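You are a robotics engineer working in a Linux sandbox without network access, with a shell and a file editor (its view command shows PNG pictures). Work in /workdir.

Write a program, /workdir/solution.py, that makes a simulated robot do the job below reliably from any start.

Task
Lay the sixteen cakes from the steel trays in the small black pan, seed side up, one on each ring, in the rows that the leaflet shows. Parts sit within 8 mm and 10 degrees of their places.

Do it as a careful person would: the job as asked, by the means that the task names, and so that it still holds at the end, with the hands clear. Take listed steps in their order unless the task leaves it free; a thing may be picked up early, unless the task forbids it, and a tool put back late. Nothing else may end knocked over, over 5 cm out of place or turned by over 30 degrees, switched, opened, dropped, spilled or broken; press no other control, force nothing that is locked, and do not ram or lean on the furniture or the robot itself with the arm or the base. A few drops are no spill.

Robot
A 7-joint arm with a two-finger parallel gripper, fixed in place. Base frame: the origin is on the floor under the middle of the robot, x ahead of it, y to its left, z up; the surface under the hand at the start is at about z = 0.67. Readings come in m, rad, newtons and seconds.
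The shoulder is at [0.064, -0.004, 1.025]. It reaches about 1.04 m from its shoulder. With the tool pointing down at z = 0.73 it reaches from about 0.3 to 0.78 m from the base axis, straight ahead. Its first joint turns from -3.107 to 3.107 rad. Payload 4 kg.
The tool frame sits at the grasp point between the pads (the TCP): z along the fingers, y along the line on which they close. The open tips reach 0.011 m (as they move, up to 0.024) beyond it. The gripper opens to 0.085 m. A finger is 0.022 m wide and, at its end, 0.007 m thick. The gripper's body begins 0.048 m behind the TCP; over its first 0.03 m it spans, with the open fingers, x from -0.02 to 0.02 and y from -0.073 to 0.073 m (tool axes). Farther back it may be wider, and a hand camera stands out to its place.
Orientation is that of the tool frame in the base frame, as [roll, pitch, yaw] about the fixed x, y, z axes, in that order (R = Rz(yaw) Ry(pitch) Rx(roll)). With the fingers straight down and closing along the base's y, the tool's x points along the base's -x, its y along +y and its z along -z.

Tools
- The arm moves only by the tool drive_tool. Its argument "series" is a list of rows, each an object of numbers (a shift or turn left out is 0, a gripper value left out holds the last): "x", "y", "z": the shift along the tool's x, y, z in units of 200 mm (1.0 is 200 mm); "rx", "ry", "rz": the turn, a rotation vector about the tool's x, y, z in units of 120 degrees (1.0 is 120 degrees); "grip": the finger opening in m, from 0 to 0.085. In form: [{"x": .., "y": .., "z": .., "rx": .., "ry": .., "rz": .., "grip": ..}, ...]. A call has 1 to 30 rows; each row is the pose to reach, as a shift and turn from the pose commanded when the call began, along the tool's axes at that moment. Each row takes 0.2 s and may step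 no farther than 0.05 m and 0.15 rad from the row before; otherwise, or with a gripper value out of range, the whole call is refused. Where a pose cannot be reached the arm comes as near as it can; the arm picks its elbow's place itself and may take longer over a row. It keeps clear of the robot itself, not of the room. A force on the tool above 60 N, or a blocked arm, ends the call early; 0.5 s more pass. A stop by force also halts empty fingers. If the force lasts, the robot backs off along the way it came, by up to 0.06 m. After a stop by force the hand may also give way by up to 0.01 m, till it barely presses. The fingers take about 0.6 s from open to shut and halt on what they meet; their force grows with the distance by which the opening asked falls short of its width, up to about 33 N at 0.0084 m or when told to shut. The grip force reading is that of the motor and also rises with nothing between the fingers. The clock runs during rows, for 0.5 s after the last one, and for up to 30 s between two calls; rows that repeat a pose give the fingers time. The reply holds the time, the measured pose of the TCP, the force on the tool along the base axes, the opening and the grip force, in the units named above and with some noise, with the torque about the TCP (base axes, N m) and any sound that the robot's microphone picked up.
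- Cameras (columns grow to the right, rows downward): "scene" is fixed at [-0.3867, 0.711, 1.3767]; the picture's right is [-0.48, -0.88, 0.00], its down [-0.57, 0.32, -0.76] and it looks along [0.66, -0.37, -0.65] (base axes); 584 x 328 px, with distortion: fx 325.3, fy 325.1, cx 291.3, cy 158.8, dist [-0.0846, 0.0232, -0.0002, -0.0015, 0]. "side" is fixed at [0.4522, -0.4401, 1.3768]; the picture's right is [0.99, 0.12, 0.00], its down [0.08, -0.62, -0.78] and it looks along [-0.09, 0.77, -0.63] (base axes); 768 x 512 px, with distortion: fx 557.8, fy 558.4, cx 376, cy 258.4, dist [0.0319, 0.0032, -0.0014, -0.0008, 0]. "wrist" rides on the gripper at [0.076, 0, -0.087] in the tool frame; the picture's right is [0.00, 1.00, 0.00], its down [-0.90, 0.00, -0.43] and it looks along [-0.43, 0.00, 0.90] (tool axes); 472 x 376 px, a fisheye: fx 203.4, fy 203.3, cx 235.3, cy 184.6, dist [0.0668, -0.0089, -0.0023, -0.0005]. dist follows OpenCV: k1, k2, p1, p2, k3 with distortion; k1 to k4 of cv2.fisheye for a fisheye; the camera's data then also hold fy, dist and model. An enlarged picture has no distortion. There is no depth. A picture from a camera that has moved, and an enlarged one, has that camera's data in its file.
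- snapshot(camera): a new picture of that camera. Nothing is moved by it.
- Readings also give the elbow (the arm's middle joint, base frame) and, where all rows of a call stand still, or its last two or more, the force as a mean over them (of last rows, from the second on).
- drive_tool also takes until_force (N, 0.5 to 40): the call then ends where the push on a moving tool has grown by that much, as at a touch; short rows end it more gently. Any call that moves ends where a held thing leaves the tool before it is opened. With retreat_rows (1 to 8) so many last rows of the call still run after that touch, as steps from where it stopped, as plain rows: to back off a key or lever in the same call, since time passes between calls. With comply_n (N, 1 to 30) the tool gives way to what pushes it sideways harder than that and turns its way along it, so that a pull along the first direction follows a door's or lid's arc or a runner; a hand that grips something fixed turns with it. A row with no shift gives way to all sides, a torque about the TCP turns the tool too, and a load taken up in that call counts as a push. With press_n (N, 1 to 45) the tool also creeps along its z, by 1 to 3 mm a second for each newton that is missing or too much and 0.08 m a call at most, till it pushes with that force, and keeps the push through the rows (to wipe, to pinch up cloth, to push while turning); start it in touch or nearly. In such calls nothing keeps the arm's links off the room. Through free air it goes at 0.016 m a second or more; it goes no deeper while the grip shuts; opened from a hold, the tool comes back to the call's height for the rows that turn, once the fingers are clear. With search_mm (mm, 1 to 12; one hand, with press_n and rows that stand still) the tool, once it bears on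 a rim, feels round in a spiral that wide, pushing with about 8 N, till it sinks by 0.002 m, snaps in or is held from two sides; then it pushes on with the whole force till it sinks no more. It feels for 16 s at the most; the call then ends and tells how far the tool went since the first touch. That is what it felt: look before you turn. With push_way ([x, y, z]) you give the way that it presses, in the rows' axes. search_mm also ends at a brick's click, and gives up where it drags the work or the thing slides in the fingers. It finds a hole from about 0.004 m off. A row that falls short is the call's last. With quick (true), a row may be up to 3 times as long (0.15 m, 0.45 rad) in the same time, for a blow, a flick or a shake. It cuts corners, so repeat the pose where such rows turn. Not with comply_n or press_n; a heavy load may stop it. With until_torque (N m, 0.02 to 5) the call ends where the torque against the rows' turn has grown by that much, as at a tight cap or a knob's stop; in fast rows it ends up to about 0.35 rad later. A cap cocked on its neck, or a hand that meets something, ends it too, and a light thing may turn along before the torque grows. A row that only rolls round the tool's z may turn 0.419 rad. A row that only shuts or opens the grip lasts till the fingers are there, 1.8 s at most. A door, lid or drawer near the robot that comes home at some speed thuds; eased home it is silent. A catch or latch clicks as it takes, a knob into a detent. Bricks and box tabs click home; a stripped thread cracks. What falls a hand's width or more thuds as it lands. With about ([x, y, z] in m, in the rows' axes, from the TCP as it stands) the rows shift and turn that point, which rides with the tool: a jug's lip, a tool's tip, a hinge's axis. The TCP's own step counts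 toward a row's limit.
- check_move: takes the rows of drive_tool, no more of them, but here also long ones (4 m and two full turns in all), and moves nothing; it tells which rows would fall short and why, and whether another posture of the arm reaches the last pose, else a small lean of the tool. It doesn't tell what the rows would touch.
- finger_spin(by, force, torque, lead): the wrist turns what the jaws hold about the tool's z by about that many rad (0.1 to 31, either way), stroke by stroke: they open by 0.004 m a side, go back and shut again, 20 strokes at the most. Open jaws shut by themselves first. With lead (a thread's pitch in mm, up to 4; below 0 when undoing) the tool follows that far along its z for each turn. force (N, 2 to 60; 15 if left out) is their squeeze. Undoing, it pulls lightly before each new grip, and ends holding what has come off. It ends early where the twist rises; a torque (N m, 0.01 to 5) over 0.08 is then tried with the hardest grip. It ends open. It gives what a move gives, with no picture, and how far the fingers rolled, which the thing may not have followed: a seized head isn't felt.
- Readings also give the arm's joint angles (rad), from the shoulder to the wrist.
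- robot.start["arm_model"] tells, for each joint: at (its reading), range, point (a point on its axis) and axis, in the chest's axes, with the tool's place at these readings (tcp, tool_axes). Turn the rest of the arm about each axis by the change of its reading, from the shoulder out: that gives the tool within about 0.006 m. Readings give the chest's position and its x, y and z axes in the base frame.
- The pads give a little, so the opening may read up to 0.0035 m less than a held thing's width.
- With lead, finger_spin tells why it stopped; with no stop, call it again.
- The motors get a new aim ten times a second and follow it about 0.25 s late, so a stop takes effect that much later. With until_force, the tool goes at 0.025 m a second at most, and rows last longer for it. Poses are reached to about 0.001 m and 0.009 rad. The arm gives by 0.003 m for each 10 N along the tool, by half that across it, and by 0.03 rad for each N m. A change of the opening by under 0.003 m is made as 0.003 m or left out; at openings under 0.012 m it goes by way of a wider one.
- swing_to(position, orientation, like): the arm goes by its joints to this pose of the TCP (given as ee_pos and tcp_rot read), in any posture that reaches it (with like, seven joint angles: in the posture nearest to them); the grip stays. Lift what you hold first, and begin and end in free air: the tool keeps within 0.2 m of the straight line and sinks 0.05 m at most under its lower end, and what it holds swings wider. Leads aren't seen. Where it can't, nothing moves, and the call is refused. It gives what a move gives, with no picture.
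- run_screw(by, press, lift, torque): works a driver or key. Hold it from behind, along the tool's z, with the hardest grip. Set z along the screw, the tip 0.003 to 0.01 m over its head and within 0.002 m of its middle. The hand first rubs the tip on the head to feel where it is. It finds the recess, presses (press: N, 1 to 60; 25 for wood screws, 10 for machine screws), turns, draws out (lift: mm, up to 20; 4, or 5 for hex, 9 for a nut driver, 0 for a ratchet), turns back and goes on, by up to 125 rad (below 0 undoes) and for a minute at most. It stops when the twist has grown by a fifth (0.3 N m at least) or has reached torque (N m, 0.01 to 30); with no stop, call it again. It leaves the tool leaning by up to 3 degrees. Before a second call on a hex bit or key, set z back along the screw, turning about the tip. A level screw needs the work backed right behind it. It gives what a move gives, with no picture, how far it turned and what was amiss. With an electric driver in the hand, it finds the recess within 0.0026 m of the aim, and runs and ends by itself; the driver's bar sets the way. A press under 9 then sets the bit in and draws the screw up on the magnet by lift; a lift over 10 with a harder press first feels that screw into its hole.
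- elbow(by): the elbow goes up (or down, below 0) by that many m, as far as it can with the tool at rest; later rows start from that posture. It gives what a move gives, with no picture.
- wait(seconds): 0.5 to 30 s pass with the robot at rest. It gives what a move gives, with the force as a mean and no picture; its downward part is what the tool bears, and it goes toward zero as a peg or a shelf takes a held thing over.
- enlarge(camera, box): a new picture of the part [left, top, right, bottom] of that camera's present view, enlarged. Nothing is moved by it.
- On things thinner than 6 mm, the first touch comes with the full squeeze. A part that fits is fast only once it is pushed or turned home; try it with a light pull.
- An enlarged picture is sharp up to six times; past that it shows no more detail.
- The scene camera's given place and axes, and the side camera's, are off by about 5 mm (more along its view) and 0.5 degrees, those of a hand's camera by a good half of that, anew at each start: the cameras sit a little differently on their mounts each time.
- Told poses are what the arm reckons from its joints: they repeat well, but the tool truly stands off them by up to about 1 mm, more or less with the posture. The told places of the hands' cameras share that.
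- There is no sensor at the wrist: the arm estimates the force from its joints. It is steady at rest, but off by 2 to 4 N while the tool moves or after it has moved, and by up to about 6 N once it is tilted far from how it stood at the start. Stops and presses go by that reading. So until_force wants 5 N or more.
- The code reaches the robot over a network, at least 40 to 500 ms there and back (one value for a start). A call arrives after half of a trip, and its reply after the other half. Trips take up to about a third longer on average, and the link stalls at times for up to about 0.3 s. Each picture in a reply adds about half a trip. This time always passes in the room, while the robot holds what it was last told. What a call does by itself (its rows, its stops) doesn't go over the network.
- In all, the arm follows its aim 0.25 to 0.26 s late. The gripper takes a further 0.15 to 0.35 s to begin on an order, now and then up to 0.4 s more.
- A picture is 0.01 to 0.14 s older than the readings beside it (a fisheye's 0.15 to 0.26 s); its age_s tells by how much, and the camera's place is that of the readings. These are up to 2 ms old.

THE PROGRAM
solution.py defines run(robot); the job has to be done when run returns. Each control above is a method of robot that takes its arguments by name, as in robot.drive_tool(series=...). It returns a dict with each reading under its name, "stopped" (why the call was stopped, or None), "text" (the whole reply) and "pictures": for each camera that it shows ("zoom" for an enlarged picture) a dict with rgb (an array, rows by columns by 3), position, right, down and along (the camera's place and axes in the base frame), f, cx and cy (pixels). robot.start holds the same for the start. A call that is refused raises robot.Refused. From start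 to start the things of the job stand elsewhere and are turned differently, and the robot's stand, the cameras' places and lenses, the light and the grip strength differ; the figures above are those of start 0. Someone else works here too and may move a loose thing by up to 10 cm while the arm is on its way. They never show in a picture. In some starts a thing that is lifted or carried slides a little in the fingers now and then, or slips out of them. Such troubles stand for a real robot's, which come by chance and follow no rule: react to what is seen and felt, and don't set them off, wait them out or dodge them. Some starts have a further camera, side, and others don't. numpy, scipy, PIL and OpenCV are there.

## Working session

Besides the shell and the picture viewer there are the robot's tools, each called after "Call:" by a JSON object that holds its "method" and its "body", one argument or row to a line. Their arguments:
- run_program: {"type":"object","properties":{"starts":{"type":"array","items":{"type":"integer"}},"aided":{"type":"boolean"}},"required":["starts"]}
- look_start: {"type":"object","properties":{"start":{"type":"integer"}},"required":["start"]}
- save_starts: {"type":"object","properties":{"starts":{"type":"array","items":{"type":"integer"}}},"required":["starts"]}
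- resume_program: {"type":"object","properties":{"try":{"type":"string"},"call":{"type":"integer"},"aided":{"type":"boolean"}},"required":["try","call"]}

Start 0 reads:
clock: 0.0
ee_pos: [0.3768, 0.328, 1.0075]
tcp_rot: [3.141, 0.002, -3.142]
ft_force: [0.0, 0.0, 0.0]
moment: [0.0, 0.0, 0.0]
opening: 0.0853
grasp_force: 0.1
joint angles: [0.798, 0.382, -0.005, 1.504, 0.003, 1.253, 2.339]
elbow: [0.174, 0.1089, 1.4151]
chest position: [0.0, 0.0002, 1.0248]
chest axes: [[1.0, 0.0004, 0.0], [-0.0004, 1.0, 0.0], [0.0, 0.0, 1.0]]
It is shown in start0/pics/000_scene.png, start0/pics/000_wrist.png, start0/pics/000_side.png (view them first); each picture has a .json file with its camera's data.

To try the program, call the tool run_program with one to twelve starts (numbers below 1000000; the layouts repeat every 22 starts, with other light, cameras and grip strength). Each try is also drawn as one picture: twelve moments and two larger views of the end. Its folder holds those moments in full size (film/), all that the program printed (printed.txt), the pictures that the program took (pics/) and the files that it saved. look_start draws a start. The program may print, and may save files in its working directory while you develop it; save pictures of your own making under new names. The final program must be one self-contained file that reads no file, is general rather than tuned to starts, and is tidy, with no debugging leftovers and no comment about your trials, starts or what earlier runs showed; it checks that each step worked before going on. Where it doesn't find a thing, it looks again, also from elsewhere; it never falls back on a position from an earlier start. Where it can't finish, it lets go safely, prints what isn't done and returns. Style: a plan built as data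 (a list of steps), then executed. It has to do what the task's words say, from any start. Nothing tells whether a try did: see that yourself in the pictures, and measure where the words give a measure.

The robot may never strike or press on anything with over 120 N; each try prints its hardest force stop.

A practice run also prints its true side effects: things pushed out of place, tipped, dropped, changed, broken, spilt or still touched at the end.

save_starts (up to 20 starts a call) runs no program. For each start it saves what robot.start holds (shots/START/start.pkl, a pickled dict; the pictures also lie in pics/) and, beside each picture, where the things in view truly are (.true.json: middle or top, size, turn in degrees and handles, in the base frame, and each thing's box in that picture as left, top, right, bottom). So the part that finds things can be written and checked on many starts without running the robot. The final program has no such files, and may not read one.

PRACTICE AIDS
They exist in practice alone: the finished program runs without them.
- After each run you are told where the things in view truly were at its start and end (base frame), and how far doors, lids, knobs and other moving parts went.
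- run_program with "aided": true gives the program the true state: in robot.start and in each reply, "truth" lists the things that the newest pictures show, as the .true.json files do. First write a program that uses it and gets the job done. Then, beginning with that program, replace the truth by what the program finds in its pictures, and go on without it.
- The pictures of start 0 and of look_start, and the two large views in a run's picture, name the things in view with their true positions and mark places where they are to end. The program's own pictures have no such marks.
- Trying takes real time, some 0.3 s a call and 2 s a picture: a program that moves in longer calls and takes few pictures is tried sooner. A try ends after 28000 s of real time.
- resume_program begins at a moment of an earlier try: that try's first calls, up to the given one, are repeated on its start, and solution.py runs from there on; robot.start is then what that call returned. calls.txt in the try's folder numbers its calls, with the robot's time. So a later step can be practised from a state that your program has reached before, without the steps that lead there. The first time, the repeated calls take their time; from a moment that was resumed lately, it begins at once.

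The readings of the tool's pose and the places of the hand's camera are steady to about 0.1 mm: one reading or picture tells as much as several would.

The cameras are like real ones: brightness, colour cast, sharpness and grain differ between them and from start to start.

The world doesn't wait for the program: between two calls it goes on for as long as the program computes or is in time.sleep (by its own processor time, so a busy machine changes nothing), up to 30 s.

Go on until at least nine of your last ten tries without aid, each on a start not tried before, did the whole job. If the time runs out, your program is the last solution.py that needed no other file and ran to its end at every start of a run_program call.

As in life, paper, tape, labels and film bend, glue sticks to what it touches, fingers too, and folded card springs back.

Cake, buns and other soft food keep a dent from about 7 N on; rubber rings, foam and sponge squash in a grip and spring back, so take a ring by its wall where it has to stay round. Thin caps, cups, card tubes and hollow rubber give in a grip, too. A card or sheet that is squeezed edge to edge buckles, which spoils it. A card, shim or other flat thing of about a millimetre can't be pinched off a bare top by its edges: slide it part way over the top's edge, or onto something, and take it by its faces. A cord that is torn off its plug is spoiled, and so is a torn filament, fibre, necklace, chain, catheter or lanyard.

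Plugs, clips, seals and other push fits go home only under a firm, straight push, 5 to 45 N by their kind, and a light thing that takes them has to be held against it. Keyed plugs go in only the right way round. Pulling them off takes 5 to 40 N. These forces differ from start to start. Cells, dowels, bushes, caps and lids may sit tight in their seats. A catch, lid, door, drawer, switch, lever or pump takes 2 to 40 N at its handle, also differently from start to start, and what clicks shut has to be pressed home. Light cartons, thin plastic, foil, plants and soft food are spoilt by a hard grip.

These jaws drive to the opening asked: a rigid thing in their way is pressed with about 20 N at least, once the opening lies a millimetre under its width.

```bash
cd /workdir; ls -laR . | head -50; cat start0/pics/*.json; nproc; free -g; python3 -c "import cv2, numpy, scipy; print(cv2.__version__, numpy.__version__, scipy.__version__)"
```

```text
.:
total 16
drwxr-xr-x  4 agent agent 4096 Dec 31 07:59 .
drwxr-xr-x 22 root  root  4096 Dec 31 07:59 ..
drwxr-xr-x  2 agent agent 4096 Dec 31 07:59 pics
drwxr-xr-x  3 agent agent 4096 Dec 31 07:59 start0

./pics:
total 8
drwxr-xr-x 2 agent agent 4096 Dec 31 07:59 .
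drwxr-xr-x 4 agent agent 4096 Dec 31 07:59 ..

./start0:
total 12
drwxr-xr-x 3 agent agent 4096 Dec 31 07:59 .
drwxr-xr-x 4 agent agent 4096 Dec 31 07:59 ..
drwxr-xr-x 2 agent agent 4096 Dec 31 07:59 pics

./start0/pics:
total 1252
drwxr-xr-x 2 agent agent   4096 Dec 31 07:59 .
drwxr-xr-x 3 agent agent   4096 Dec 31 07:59 ..
-rw-r--r-- 1 agent agent    277 Jan  1  1970 000_scene.json
-rw-r--r-- 1 agent agent 326838 Jan  1  1970 000_scene.png
-rw-r--r-- 1 agent agent    275 Jan  1  1970 000_side.json
-rw-r--r-- 1 agent agent 639236 Jan  1  1970 000_side.png
-rw-r--r-- 1 agent agent    274 Jan  1  1970 000_wrist.json
-rw-r--r-- 1 agent agent 290766 Jan  1  1970 000_wrist.png
{"position": [-0.3867, 0.711, 1.3767], "right": [-0.4824, -0.876, 0.0], "down": [-0.5721, 0.315, -0.7573], "along": [0.6633, -0.3653, -0.6531], "f": 325.3, "cx": 291.3, "cy": 158.8, "fy": 325.1, "dist": [-0.0846, 0.0232, -0.0002, -0.0015, 0], "model": "radial", "age_s": 0.074}{"position": [0.4522, -0.4401, 1.3768], "right": [0.9928, 0.12, 0.0], "down": [0.0754, -0.6232, -0.7784], "along": [-0.0934, 0.7728, -0.6278], "f": 557.8, "cx": 376.0, "cy": 258.4, "fy": 558.4, "dist": [0.0319, 0.0032, -0.0014, -0.0008, 0], "model": "radial", "age_s": 0.083}{"position": [0.3006, 0.3275, 1.0948], "right": [0.001, 1.0, -0.0006], "down": [0.9018, -0.0007, 0.4321], "along": [0.4321, -0.0009, -0.9018], "f": 203.4, "cx": 235.3, "cy": 184.6, "fy": 203.3, "dist": [0.0668, -0.0089, -0.0023, -0.0005], "model": "fisheye", "age_s": 0.232}2
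               total        used        free      shared  buff/cache   available
Mem:               3           0           3           0           0           3
Swap:              0           0           0
4.12.0 2.3.5 1.16.1
```

View /workdir/start0/pics/000_scene.png

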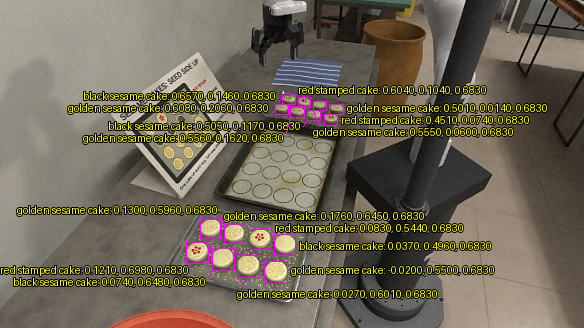

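View /workdir/start0/pics/000_wrist.png

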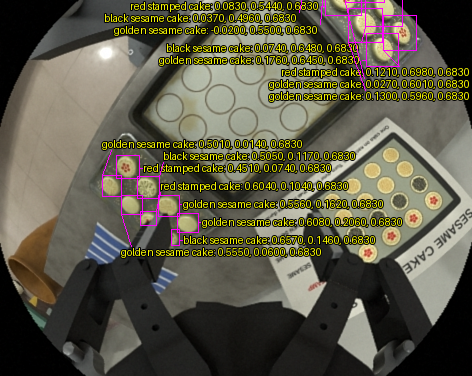

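View /workdir/start0/pics/000_side.png

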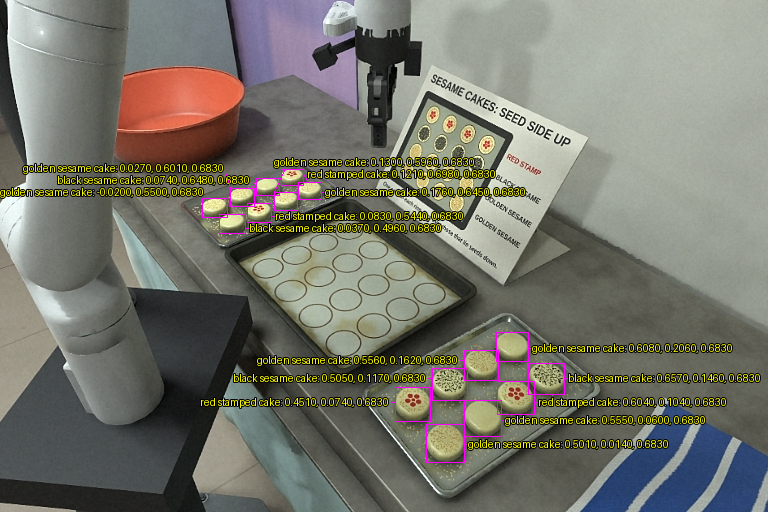

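Call:
{"method": "save_starts", "body": {
  "starts": [0,1,2,3,4,5,6,7,8,9,10,11,12,13,14,15,16,17,18,19]
}}

```text
shots/0: start.pkl, pics/000_scene.true.json, pics/000_wrist.true.json, pics/000_side.true.json
shots/1: start.pkl, pics/000_scene.true.json, pics/000_wrist.true.json, pics/000_side.true.json
shots/2: start.pkl, pics/000_scene.true.json, pics/000_wrist.true.json, pics/000_side.true.json
shots/3: start.pkl, pics/000_scene.true.json, pics/000_wrist.true.json, pics/000_side.true.json
shots/4: start.pkl, pics/000_scene.true.json, pics/000_wrist.true.json, pics/000_side.true.json
shots/5: start.pkl, pics/000_scene.true.json, pics/000_wrist.true.json, pics/000_side.true.json
shots/6: start.pkl, pics/000_scene.true.json, pics/000_wrist.true.json, pics/000_side.true.json
shots/7: start.pkl, pics/000_scene.true.json, pics/000_wrist.true.json, pics/000_side.true.json
shots/8: start.pkl, pics/000_scene.true.json, pics/000_wrist.true.json, pics/000_side.true.json
shots/9: start.pkl, pics/000_scene.true.json, pics/000_wrist.true.json, pics/000_side.true.json
shots/10: start.pkl, pics/000_scene.true.json, pics/000_wrist.true.json, pics/000_side.true.json
shots/11: start.pkl, pics/000_scene.true.json, pics/000_wrist.true.json, pics/000_side.true.json
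shots/12: start.pkl, pics/000_scene.true.json, pics/000_wrist.true.json, pics/000_side.true.json
shots/13: start.pkl, pics/000_scene.true.json, pics/000_wrist.true.json, pics/000_side.true.json
shots/14: start.pkl, pics/000_scene.true.json, pics/000_wrist.true.json, pics/000_side.true.json
shots/15: start.pkl, pics/000_scene.true.json, pics/000_wrist.true.json, pics/000_side.true.json
shots/16: start.pkl, pics/000_scene.true.json, pics/000_wrist.true.json, pics/000_side.true.json
shots/17: start.pkl, pics/000_scene.true.json, pics/000_wrist.true.json, pics/000_side.true.json
shots/18: start.pkl, pics/000_scene.true.json, pics/000_wrist.true.json, pics/000_side.true.json
shots/19: start.pkl, pics/000_scene.true.json, pics/000_wrist.true.json, pics/000_side.true.json
```

Call:
{"method": "save_starts", "body": {
  "starts": [20,21,22,23,24,25]
}}

```text
shots/20: start.pkl, pics/000_scene.true.json, pics/000_wrist.true.json, pics/000_side.true.json
shots/21: start.pkl, pics/000_scene.true.json, pics/000_wrist.true.json, pics/000_side.true.json
shots/22: start.pkl, pics/000_scene.true.json, pics/000_wrist.true.json, pics/000_side.true.json
shots/23: start.pkl, pics/000_scene.true.json, pics/000_wrist.true.json, pics/000_side.true.json
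shots/24: start.pkl, pics/000_scene.true.json, pics/000_wrist.true.json, pics/000_side.true.json
shots/25: start.pkl, pics/000_scene.true.json, pics/000_wrist.true.json, pics/000_side.true.json
```

```bash
cd /workdir; ls shots/0 shots/0/pics; cat shots/0/pics/000_side.true.json; echo; python3 -c "
import pickle
d=pickle.load(open('shots/0/start.pkl','rb'))
for k,v in d.items():
    if k=='pictures':
        for c,p in v.items(): print(c,{a:(b.shape if a=='rgb' else b) for a,b in p.items()})
    else: print(k,v)
"
```

```text
shots/0:
pics
start.pkl

shots/0/pics:
000_scene.json
000_scene.png
000_scene.true.json
000_side.json
000_side.png
000_side.true.json
000_wrist.json
000_wrist.png
000_wrist.true.json
{"time_s": 0.0, "things": [{"name": "red stamped cake", "centre": [0.083, 0.544, 0.683], "size": [0.053, 0.053, 0.019], "yaw": 2.0, "tilt": 0, "foot_top_z": [0.673, 0.692], "box": [247, 203, 271, 222]}, {"name": "red stamped cake", "centre": [0.451, 0.074, 0.683], "size": [0.053, 0.053, 0.019], "yaw": -162.0, "tilt": 0, "foot_top_z": [0.673, 0.692], "box": [395, 387, 430, 421]}, {"name": "red stamped cake", "centre": [0.604, 0.104, 0.683], "size": [0.053, 0.053, 0.019], "yaw": -82.0, "tilt": 0, "foot_top_z": [0.673, 0.692], "box": [497, 381, 534, 414]}, {"name": "red stamped cake", "centre": [0.121, 0.698, 0.683], "size": [0.053, 0.053, 0.019], "yaw": -9.0, "tilt": 0, "foot_top_z": [0.673, 0.692], "box": [281, 169, 303, 185]}, {"name": "black sesame cake", "centre": [0.505, 0.117, 0.683], "size": [0.053, 0.053, 0.019], "yaw": 153.0, "tilt": 0, "foot_top_z": [0.673, 0.692], "box": [432, 368, 467, 400]}, {"name": "black sesame cake", "centre": [0.037, 0.496, 0.683], "size": [0.053, 0.053, 0.019], "yaw": -34.0, "tilt": 180, "foot_top_z": [0.673, 0.692], "box": [219, 214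, 245, 233]}, {"name": "black sesame cake", "centre": [0.657, 0.146, 0.683], "size": [0.053, 0.053, 0.019], "yaw": -139.0, "tilt": 0, "foot_top_z": [0.673, 0.692], "box": [528, 363, 564, 394]}, {"name": "black sesame cake", "centre": [0.074, 0.648, 0.683], "size": [0.053, 0.053, 0.019], "yaw": 157.0, "tilt": 180, "foot_top_z": [0.673, 0.692], "box": [256, 178, 279, 195]}, {"name": "golden sesame cake", "centre": [-0.02, 0.55, 0.683], "size": [0.053, 0.053, 0.019], "yaw": -134.0, "tilt": 0, "foot_top_z": [0.673, 0.692], "box": [202, 198, 227, 217]}, {"name": "golden sesame cake", "centre": [0.555, 0.06, 0.683], "size": [0.053, 0.053, 0.019], "yaw": -150.0, "tilt": 180, "foot_top_z": [0.673, 0.692], "box": [464, 400, 501, 436]}, {"name": "golden sesame cake", "centre": [0.176, 0.645, 0.683], "size": [0.053, 0.053, 0.019], "yaw": 14.0, "tilt": 0, "foot_top_z": [0.673, 0.692], "box": [298, 182, 321, 199]}, {"name": "golden sesame cake", "centre": [0.608, 0.206, 0.683], "size": [0.053, 0.053, 0.019], "yaw": 8.0, "tilt": 180, "foot_top_z": [0.673, 0.692], "box": [496, 332, 528, 361]}, {"name": "golden sesame cake", "centre": [0.501, 0.014, 0.683], "size": [0.053, 0.053, 0.019], "yaw": -54.0, "tilt": 0, "foot_top_z": [0.673, 0.692], "box": [426, 424, 464, 462]}, {"name": "golden sesame cake", "centre": [0.027, 0.601, 0.683], "size": [0.053, 0.053, 0.019], "yaw": 99.0, "tilt": 0, "foot_top_z": [0.673, 0.692], "box": [230, 188, 254, 206]}, {"name": "golden sesame cake", "centre": [0.556, 0.162, 0.683], "size": [0.053, 0.053, 0.019], "yaw": -149.0, "tilt": 0, "foot_top_z": [0.673, 0.692], "box": [464, 350, 498, 380]}, {"name": "golden sesame cake", "centre": [0.13, 0.596, 0.683], "size": [0.053, 0.053, 0.019], "yaw": 45.0, "tilt": 0, "foot_top_z": [0.673, 0.692], "box": [274, 192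, 297, 210]}]}
stopped None
text clock: 0.0
ee_pos: [0.3768, 0.328, 1.0075]
tcp_rot: [3.141, 0.002, -3.142]
ft_force: [0.0, 0.0, 0.0]
moment: [0.0, 0.0, 0.0]
opening: 0.0853
grasp_force: 0.1
joint angles: [0.798, 0.382, -0.005, 1.504, 0.003, 1.253, 2.339]
elbow: [0.174, 0.1089, 1.4151]
chest position: [0.0, 0.0002, 1.0248]
chest axes: [[1.0, 0.0004, 0.0], [-0.0004, 1.0, 0.0], [0.0, 0.0, 1.0]]
clock 0.0
ee_pos [0.3768, 0.328, 1.0075]
tcp_rot [3.141, 0.002, -3.142]
ft_force [0.0, 0.0, 0.0]
moment [0.0, 0.0, 0.0]
opening 0.0853
grasp_force 0.1
joint angles [0.798, 0.382, -0.005, 1.504, 0.003, 1.253, 2.339]
elbow [0.174, 0.1089, 1.4151]
chest position [0.0, 0.0002, 1.0248]
chest axes [[1.0, 0.0004, 0.0], [-0.0004, 1.0, 0.0], [0.0, 0.0, 1.0]]
scene {'position': array([-0.3867,  0.711 ,  1.3767]), 'right': array([-0.4824, -0.876 ,  0.    ]), 'down': array([-0.5721,  0.315 , -0.7573]), 'along': array([ 0.6633, -0.3653, -0.6531]), 'f': 325.3, 'cx': 291.3, 'cy': 158.8, 'fy': 325.1, 'dist': array([-0.0846,  0.0232, -0.0002, -0.0015,  0.    ]), 'model': 'radial', 'age_s': 0.074, 'rgb': (328, 584, 3)}
wrist {'position': array([0.3006, 0.3275, 1.0948]), 'right': array([ 1.e-03,  1.e+00, -6.e-04]), 'down': array([ 9.018e-01, -7.000e-04,  4.321e-01]), 'along': array([ 4.321e-01, -9.000e-04, -9.018e-01]), 'f': 203.4, 'cx': 235.3, 'cy': 184.6, 'fy': 203.3, 'dist': array([ 0.0668, -0.0089, -0.0023, -0.0005]), 'model': 'fisheye', 'age_s': 0.232, 'rgb': (376, 472, 3)}
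side {'position': array([ 0.4522, -0.4401,  1.3768]), 'right': array([0.9928, 0.12  , 0.    ]), 'down': array([ 0.0754, -0.6232, -0.7784]), 'along': array([-0.0934,  0.7728, -0.6278]), 'f': 557.8, 'cx': 376.0, 'cy': 258.4, 'fy': 558.4, 'dist': array([ 0.0319,  0.0032, -0.0014, -0.0008,  0.    ]), 'model': 'radial', 'age_s': 0.083, 'rgb': (512, 768, 3)}
arm_model {'at': [0.79727, 0.3831, -0.00471, 1.50447, 0.00384, 1.25332, 2.33804], 'range': [[-3.05433, 3.05433], [-2.19911, 2.19911], [-3.05433, 3.05433], [0.03491, 2.53073], [-3.05433, 3.05433], [-2.04204, 2.04204], [-3.05433, 3.05433]], 'point': [[0.06, 0.0, -0.1284], [0.0638, -0.0038, 0.0], [0.1233, 0.048, 0.1951], [0.1737, 0.1087, 0.3903], [0.3068, 0.2555, 0.3254], [0.3766, 0.328, 0.2924], [0.3768, 0.328, 0.1249]], 'axis': [[0.0, 0.0, 1.0], [-0.7154, 0.6987, 0.0], [-0.2611, -0.2674, -0.9275], [-0.7185, 0.6956, 0.0018], [-0.6606, -0.6831, 0.3115], [-0.7193, 0.6947, -0.0018], [-0.0018, 0.0008, 1.0]], 'slides': [False, False, False, False, False, False, False], 'tcp': [0.3771, 0.3279, -0.0171], 'tool_axes': [[-1.0, 0.0008, -0.0018], [0.0008, 1.0, -0.0008], [0.0018, -0.0008, -1.0]]}
```

View /workdir/shots/0/pics/000_side.png

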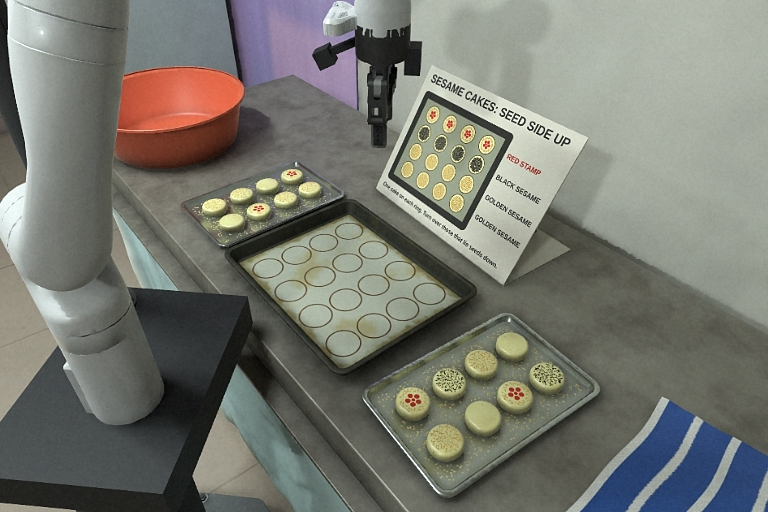

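```bash
cd /workdir; mkdir -p dev v; cat > dev/overview.py <<'E'
import pickle, json, numpy as np, cv2, glob
for s in range(26):
    d=pickle.load(open(f'shots/{s}/start.pkl','rb'))
    th={}
    for f in glob.glob(f'shots/{s}/pics/*.true.json'):
        for t in json.load(open(f))['things']: th[tuple(t['centre'])]=t
    ts=list(th.values())
    print(s,list(d['pictures']),d['ee_pos'],d['tcp_rot'],d['chest position'],len(ts),set(tuple(t['size']) for t in ts),set(tuple(t['foot_top_z']) for t in ts),[t['name'][0] for t in ts if t['tilt']>90], np.round(np.mean([t['centre'] for t in ts],0),3))
for cam in ['scene','wrist','side']:
    ims=[]
    for s in range(24):
        d=pickle.load(open(f'shots/{s}/start.pkl','rb'))
        if cam in d['pictures']:
            im=d['pictures'][cam]['rgb'][:,:,::-1].copy()
            cv2.putText(im,str(s),(5,25),0,0.9,(0,255,255),2); ims.append(im)
    print(cam,len(ims),set(i.shape for i in ims))
    n={'scene':12,'wrist':12,'side':6}[cam]; c={'scene':3,'wrist':4,'side':2}[cam]
    for k in range(0,len(ims),n):
        g=ims[k:k+n]
        while len(g)%c: g.append(g[0]*0)
        cv2.imwrite(f'v/ov_{cam}_{k//n}.png',np.vstack([np.hstack(g[i:i+c]) for i in range(0,len(g),c)]))
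E
python3 dev/overview.py
```

```text
0 ['scene', 'wrist', 'side'] [0.3768, 0.328, 1.0075] [3.141, 0.002, -3.142] [0.0, 0.0002, 1.0248] 16 {(0.053, 0.053, 0.019)} {(0.673, 0.692)} ['b', 'b', 'g', 'g'] [0.317 0.354 0.683]
1 ['scene', 'wrist', 'side'] [0.5332, 0.1064, 0.9634] [-3.142, 0.0, -3.14] [0.0, 0.0, 1.0247] 16 {(0.053, 0.053, 0.019)} {(0.673, 0.692)} ['b', 'b', 'g', 'g'] [0.496 0.304 0.683]
2 ['scene', 'wrist', 'side'] [0.1971, 0.4818, 0.9389] [-3.141, 0.0, 3.142] [-0.0, -0.0, 1.0248] 16 {(0.053, 0.053, 0.019)} {(0.673, 0.692)} ['b', 'b', 'g', 'g'] [0.438 0.395 0.683]
3 ['scene', 'wrist', 'side'] [0.2418, 0.4708, 0.9243] [-3.14, 0.002, -3.14] [-0.0, -0.0002, 1.0246] 16 {(0.053, 0.053, 0.019)} {(0.673, 0.692)} ['b', 'b', 'g', 'g'] [0.372 0.462 0.683]
4 ['scene', 'wrist', 'side'] [0.2024, 0.3996, 0.9396] [3.142, -0.002, 3.138] [0.0001, -0.0, 1.0248] 16 {(0.053, 0.053, 0.019)} {(0.673, 0.692)} ['b', 'b', 'g', 'g'] [0.403 0.271 0.683]
5 ['scene', 'wrist', 'side'] [0.5434, 0.0116, 0.9233] [-3.141, 0.002, -3.142] [-0.0001, -0.0001, 1.0247] 16 {(0.053, 0.053, 0.019)} {(0.673, 0.692)} ['b', 'b', 'g', 'g'] [0.498 0.312 0.683]
6 ['scene', 'wrist', 'side'] [-0.0293, 0.459, 1.011] [3.14, 0.0, -3.14] [0.0, -0.0001, 1.0248] 16 {(0.053, 0.053, 0.019)} {(0.673, 0.692)} ['b', 'b', 'g', 'g'] [0.357 0.443 0.683]
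7 ['scene', 'wrist', 'side'] [0.5409, 0.0571, 0.9413] [3.14, 0.002, -3.14] [0.0001, -0.0002, 1.0248] 16 {(0.053, 0.053, 0.019)} {(0.673, 0.692)} ['b', 'b', 'g', 'g'] [0.34  0.438 0.683]
8 ['scene', 'wrist', 'side'] [0.5353, 0.0921, 1.018] [-3.141, 0.0, -3.138] [-0.0002, -0.0, 1.0248] 16 {(0.053, 0.053, 0.019)} {(0.673, 0.692)} ['b', 'b', 'g', 'g'] [0.495 0.307 0.683]
9 ['scene', 'wrist', 'side'] [0.538, 0.0775, 0.9742] [3.142, 0.002, 3.142] [0.0001, 0.0, 1.0247] 16 {(0.053, 0.053, 0.019)} {(0.673, 0.692)} ['b', 'b', 'g', 'g'] [0.438 0.248 0.683]
10 ['scene', 'wrist', 'side'] [0.4916, 0.2139, 0.9209] [-3.141, 0.0, -3.142] [0.0001, -0.0001, 1.025] 16 {(0.053, 0.053, 0.019)} {(0.673, 0.692)} ['b', 'b', 'g', 'g'] [0.431 0.379 0.683]
11 ['scene', 'wrist', 'side'] [0.4262, 0.1384, 0.9487] [3.142, 0.0, 3.141] [0.0, 0.0002, 1.0247] 16 {(0.053, 0.053, 0.019)} {(0.673, 0.692)} ['b', 'b', 'g', 'g'] [0.485 0.291 0.683]
12 ['scene', 'wrist', 'side'] [0.3559, 0.4105, 0.9169] [3.141, 0.0, 3.142] [-0.0001, -0.0002, 1.0249] 16 {(0.053, 0.053, 0.019)} {(0.673, 0.692)} ['b', 'b', 'g', 'g'] [0.44  0.323 0.683]
13 ['scene', 'wrist', 'side'] [0.5313, 0.2222, 0.9385] [-3.141, 0.002, -3.14] [0.0, -0.0, 1.0247] 16 {(0.053, 0.053, 0.019)} {(0.673, 0.692)} ['b', 'b', 'g', 'g'] [0.333 0.411 0.683]
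14 ['scene', 'wrist', 'side'] [0.3504, 0.4136, 0.9466] [-3.141, 0.0, -3.14] [-0.0001, 0.0, 1.0249] 16 {(0.053, 0.053, 0.019)} {(0.673, 0.692)} ['b', 'b', 'g', 'g'] [0.372 0.391 0.683]
15 ['scene', 'wrist', 'side'] [0.4072, 0.102, 0.9366] [-3.141, 0.0, 3.142] [-0.0001, -0.0, 1.0249] 16 {(0.053, 0.053, 0.019)} {(0.673, 0.692)} ['b', 'b', 'g', 'g'] [0.443 0.338 0.683]
16 ['scene', 'wrist', 'side'] [0.4881, 0.1744, 0.9306] [-3.141, 0.002, 3.14] [-0.0, 0.0001, 1.0246] 16 {(0.053, 0.053, 0.019)} {(0.673, 0.692)} ['b', 'b', 'g', 'g'] [0.409 0.39  0.683]
17 ['scene', 'wrist', 'side'] [0.405, 0.1734, 0.9407] [-3.142, 0.0, -3.14] [-0.0, 0.0, 1.0248] 16 {(0.053, 0.053, 0.019)} {(0.673, 0.692)} ['b', 'b', 'g', 'g'] [0.486 0.294 0.683]
18 ['scene', 'wrist', 'side'] [0.4975, 0.2179, 0.9628] [-3.142, -0.002, 3.142] [0.0, 0.0001, 1.0248] 16 {(0.053, 0.053, 0.019)} {(0.673, 0.692)} ['b', 'b', 'g', 'g'] [0.486 0.282 0.683]
19 ['scene', 'wrist', 'side'] [0.2465, -0.3881, 1.0019] [3.141, 0.0, -3.14] [0.0, -0.0001, 1.0248] 16 {(0.053, 0.053, 0.019)} {(0.673, 0.692)} ['b', 'b', 'g', 'g'] [ 0.497 -0.322  0.683]
20 ['scene', 'wrist', 'side'] [0.0826, 0.4522, 0.9393] [3.141, 0.0, -3.14] [0.0, -0.0002, 1.0249] 16 {(0.053, 0.053, 0.019)} {(0.673, 0.692)} ['b', 'b', 'g', 'g'] [0.401 0.438 0.683]
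21 ['scene', 'wrist', 'side'] [0.4942, -0.0806, 0.9917] [3.14, 0.001, -3.141] [0.0001, 0.0, 1.0249] 16 {(0.053, 0.053, 0.019)} {(0.673, 0.692)} ['b', 'b', 'g', 'g'] [0.472 0.344 0.683]
22 ['scene', 'wrist', 'side'] [0.3763, 0.1861, 0.9112] [3.142, 0.0, -3.141] [-0.0001, 0.0001, 1.0248] 16 {(0.053, 0.053, 0.019)} {(0.673, 0.692)} ['b', 'b', 'g', 'g'] [0.317 0.354 0.683]
23 ['scene', 'wrist', 'side'] [0.5377, 0.0818, 0.9766] [3.14, 0.002, 3.141] [-0.0001, 0.0001, 1.0248] 16 {(0.053, 0.053, 0.019)} {(0.673, 0.692)} ['b', 'b', 'g', 'g'] [0.496 0.304 0.683]
24 ['scene', 'wrist', 'side'] [0.4892, 0.1742, 0.9373] [-3.141, 0.0, -3.142] [-0.0002, -0.0001, 1.0248] 16 {(0.053, 0.053, 0.019)} {(0.673, 0.692)} ['b', 'b', 'g', 'g'] [0.438 0.395 0.683]
25 ['scene', 'wrist', 'side'] [0.0421, 0.4612, 0.9917] [3.14, 0.0, -3.141] [0.0, -0.0, 1.0249] 16 {(0.053, 0.053, 0.019)} {(0.673, 0.692)} ['b', 'b', 'g', 'g'] [0.372 0.462 0.683]
scene 24 {(328, 584, 3)}
wrist 24 {(376, 472, 3)}
side 24 {(512, 768, 3)}
```

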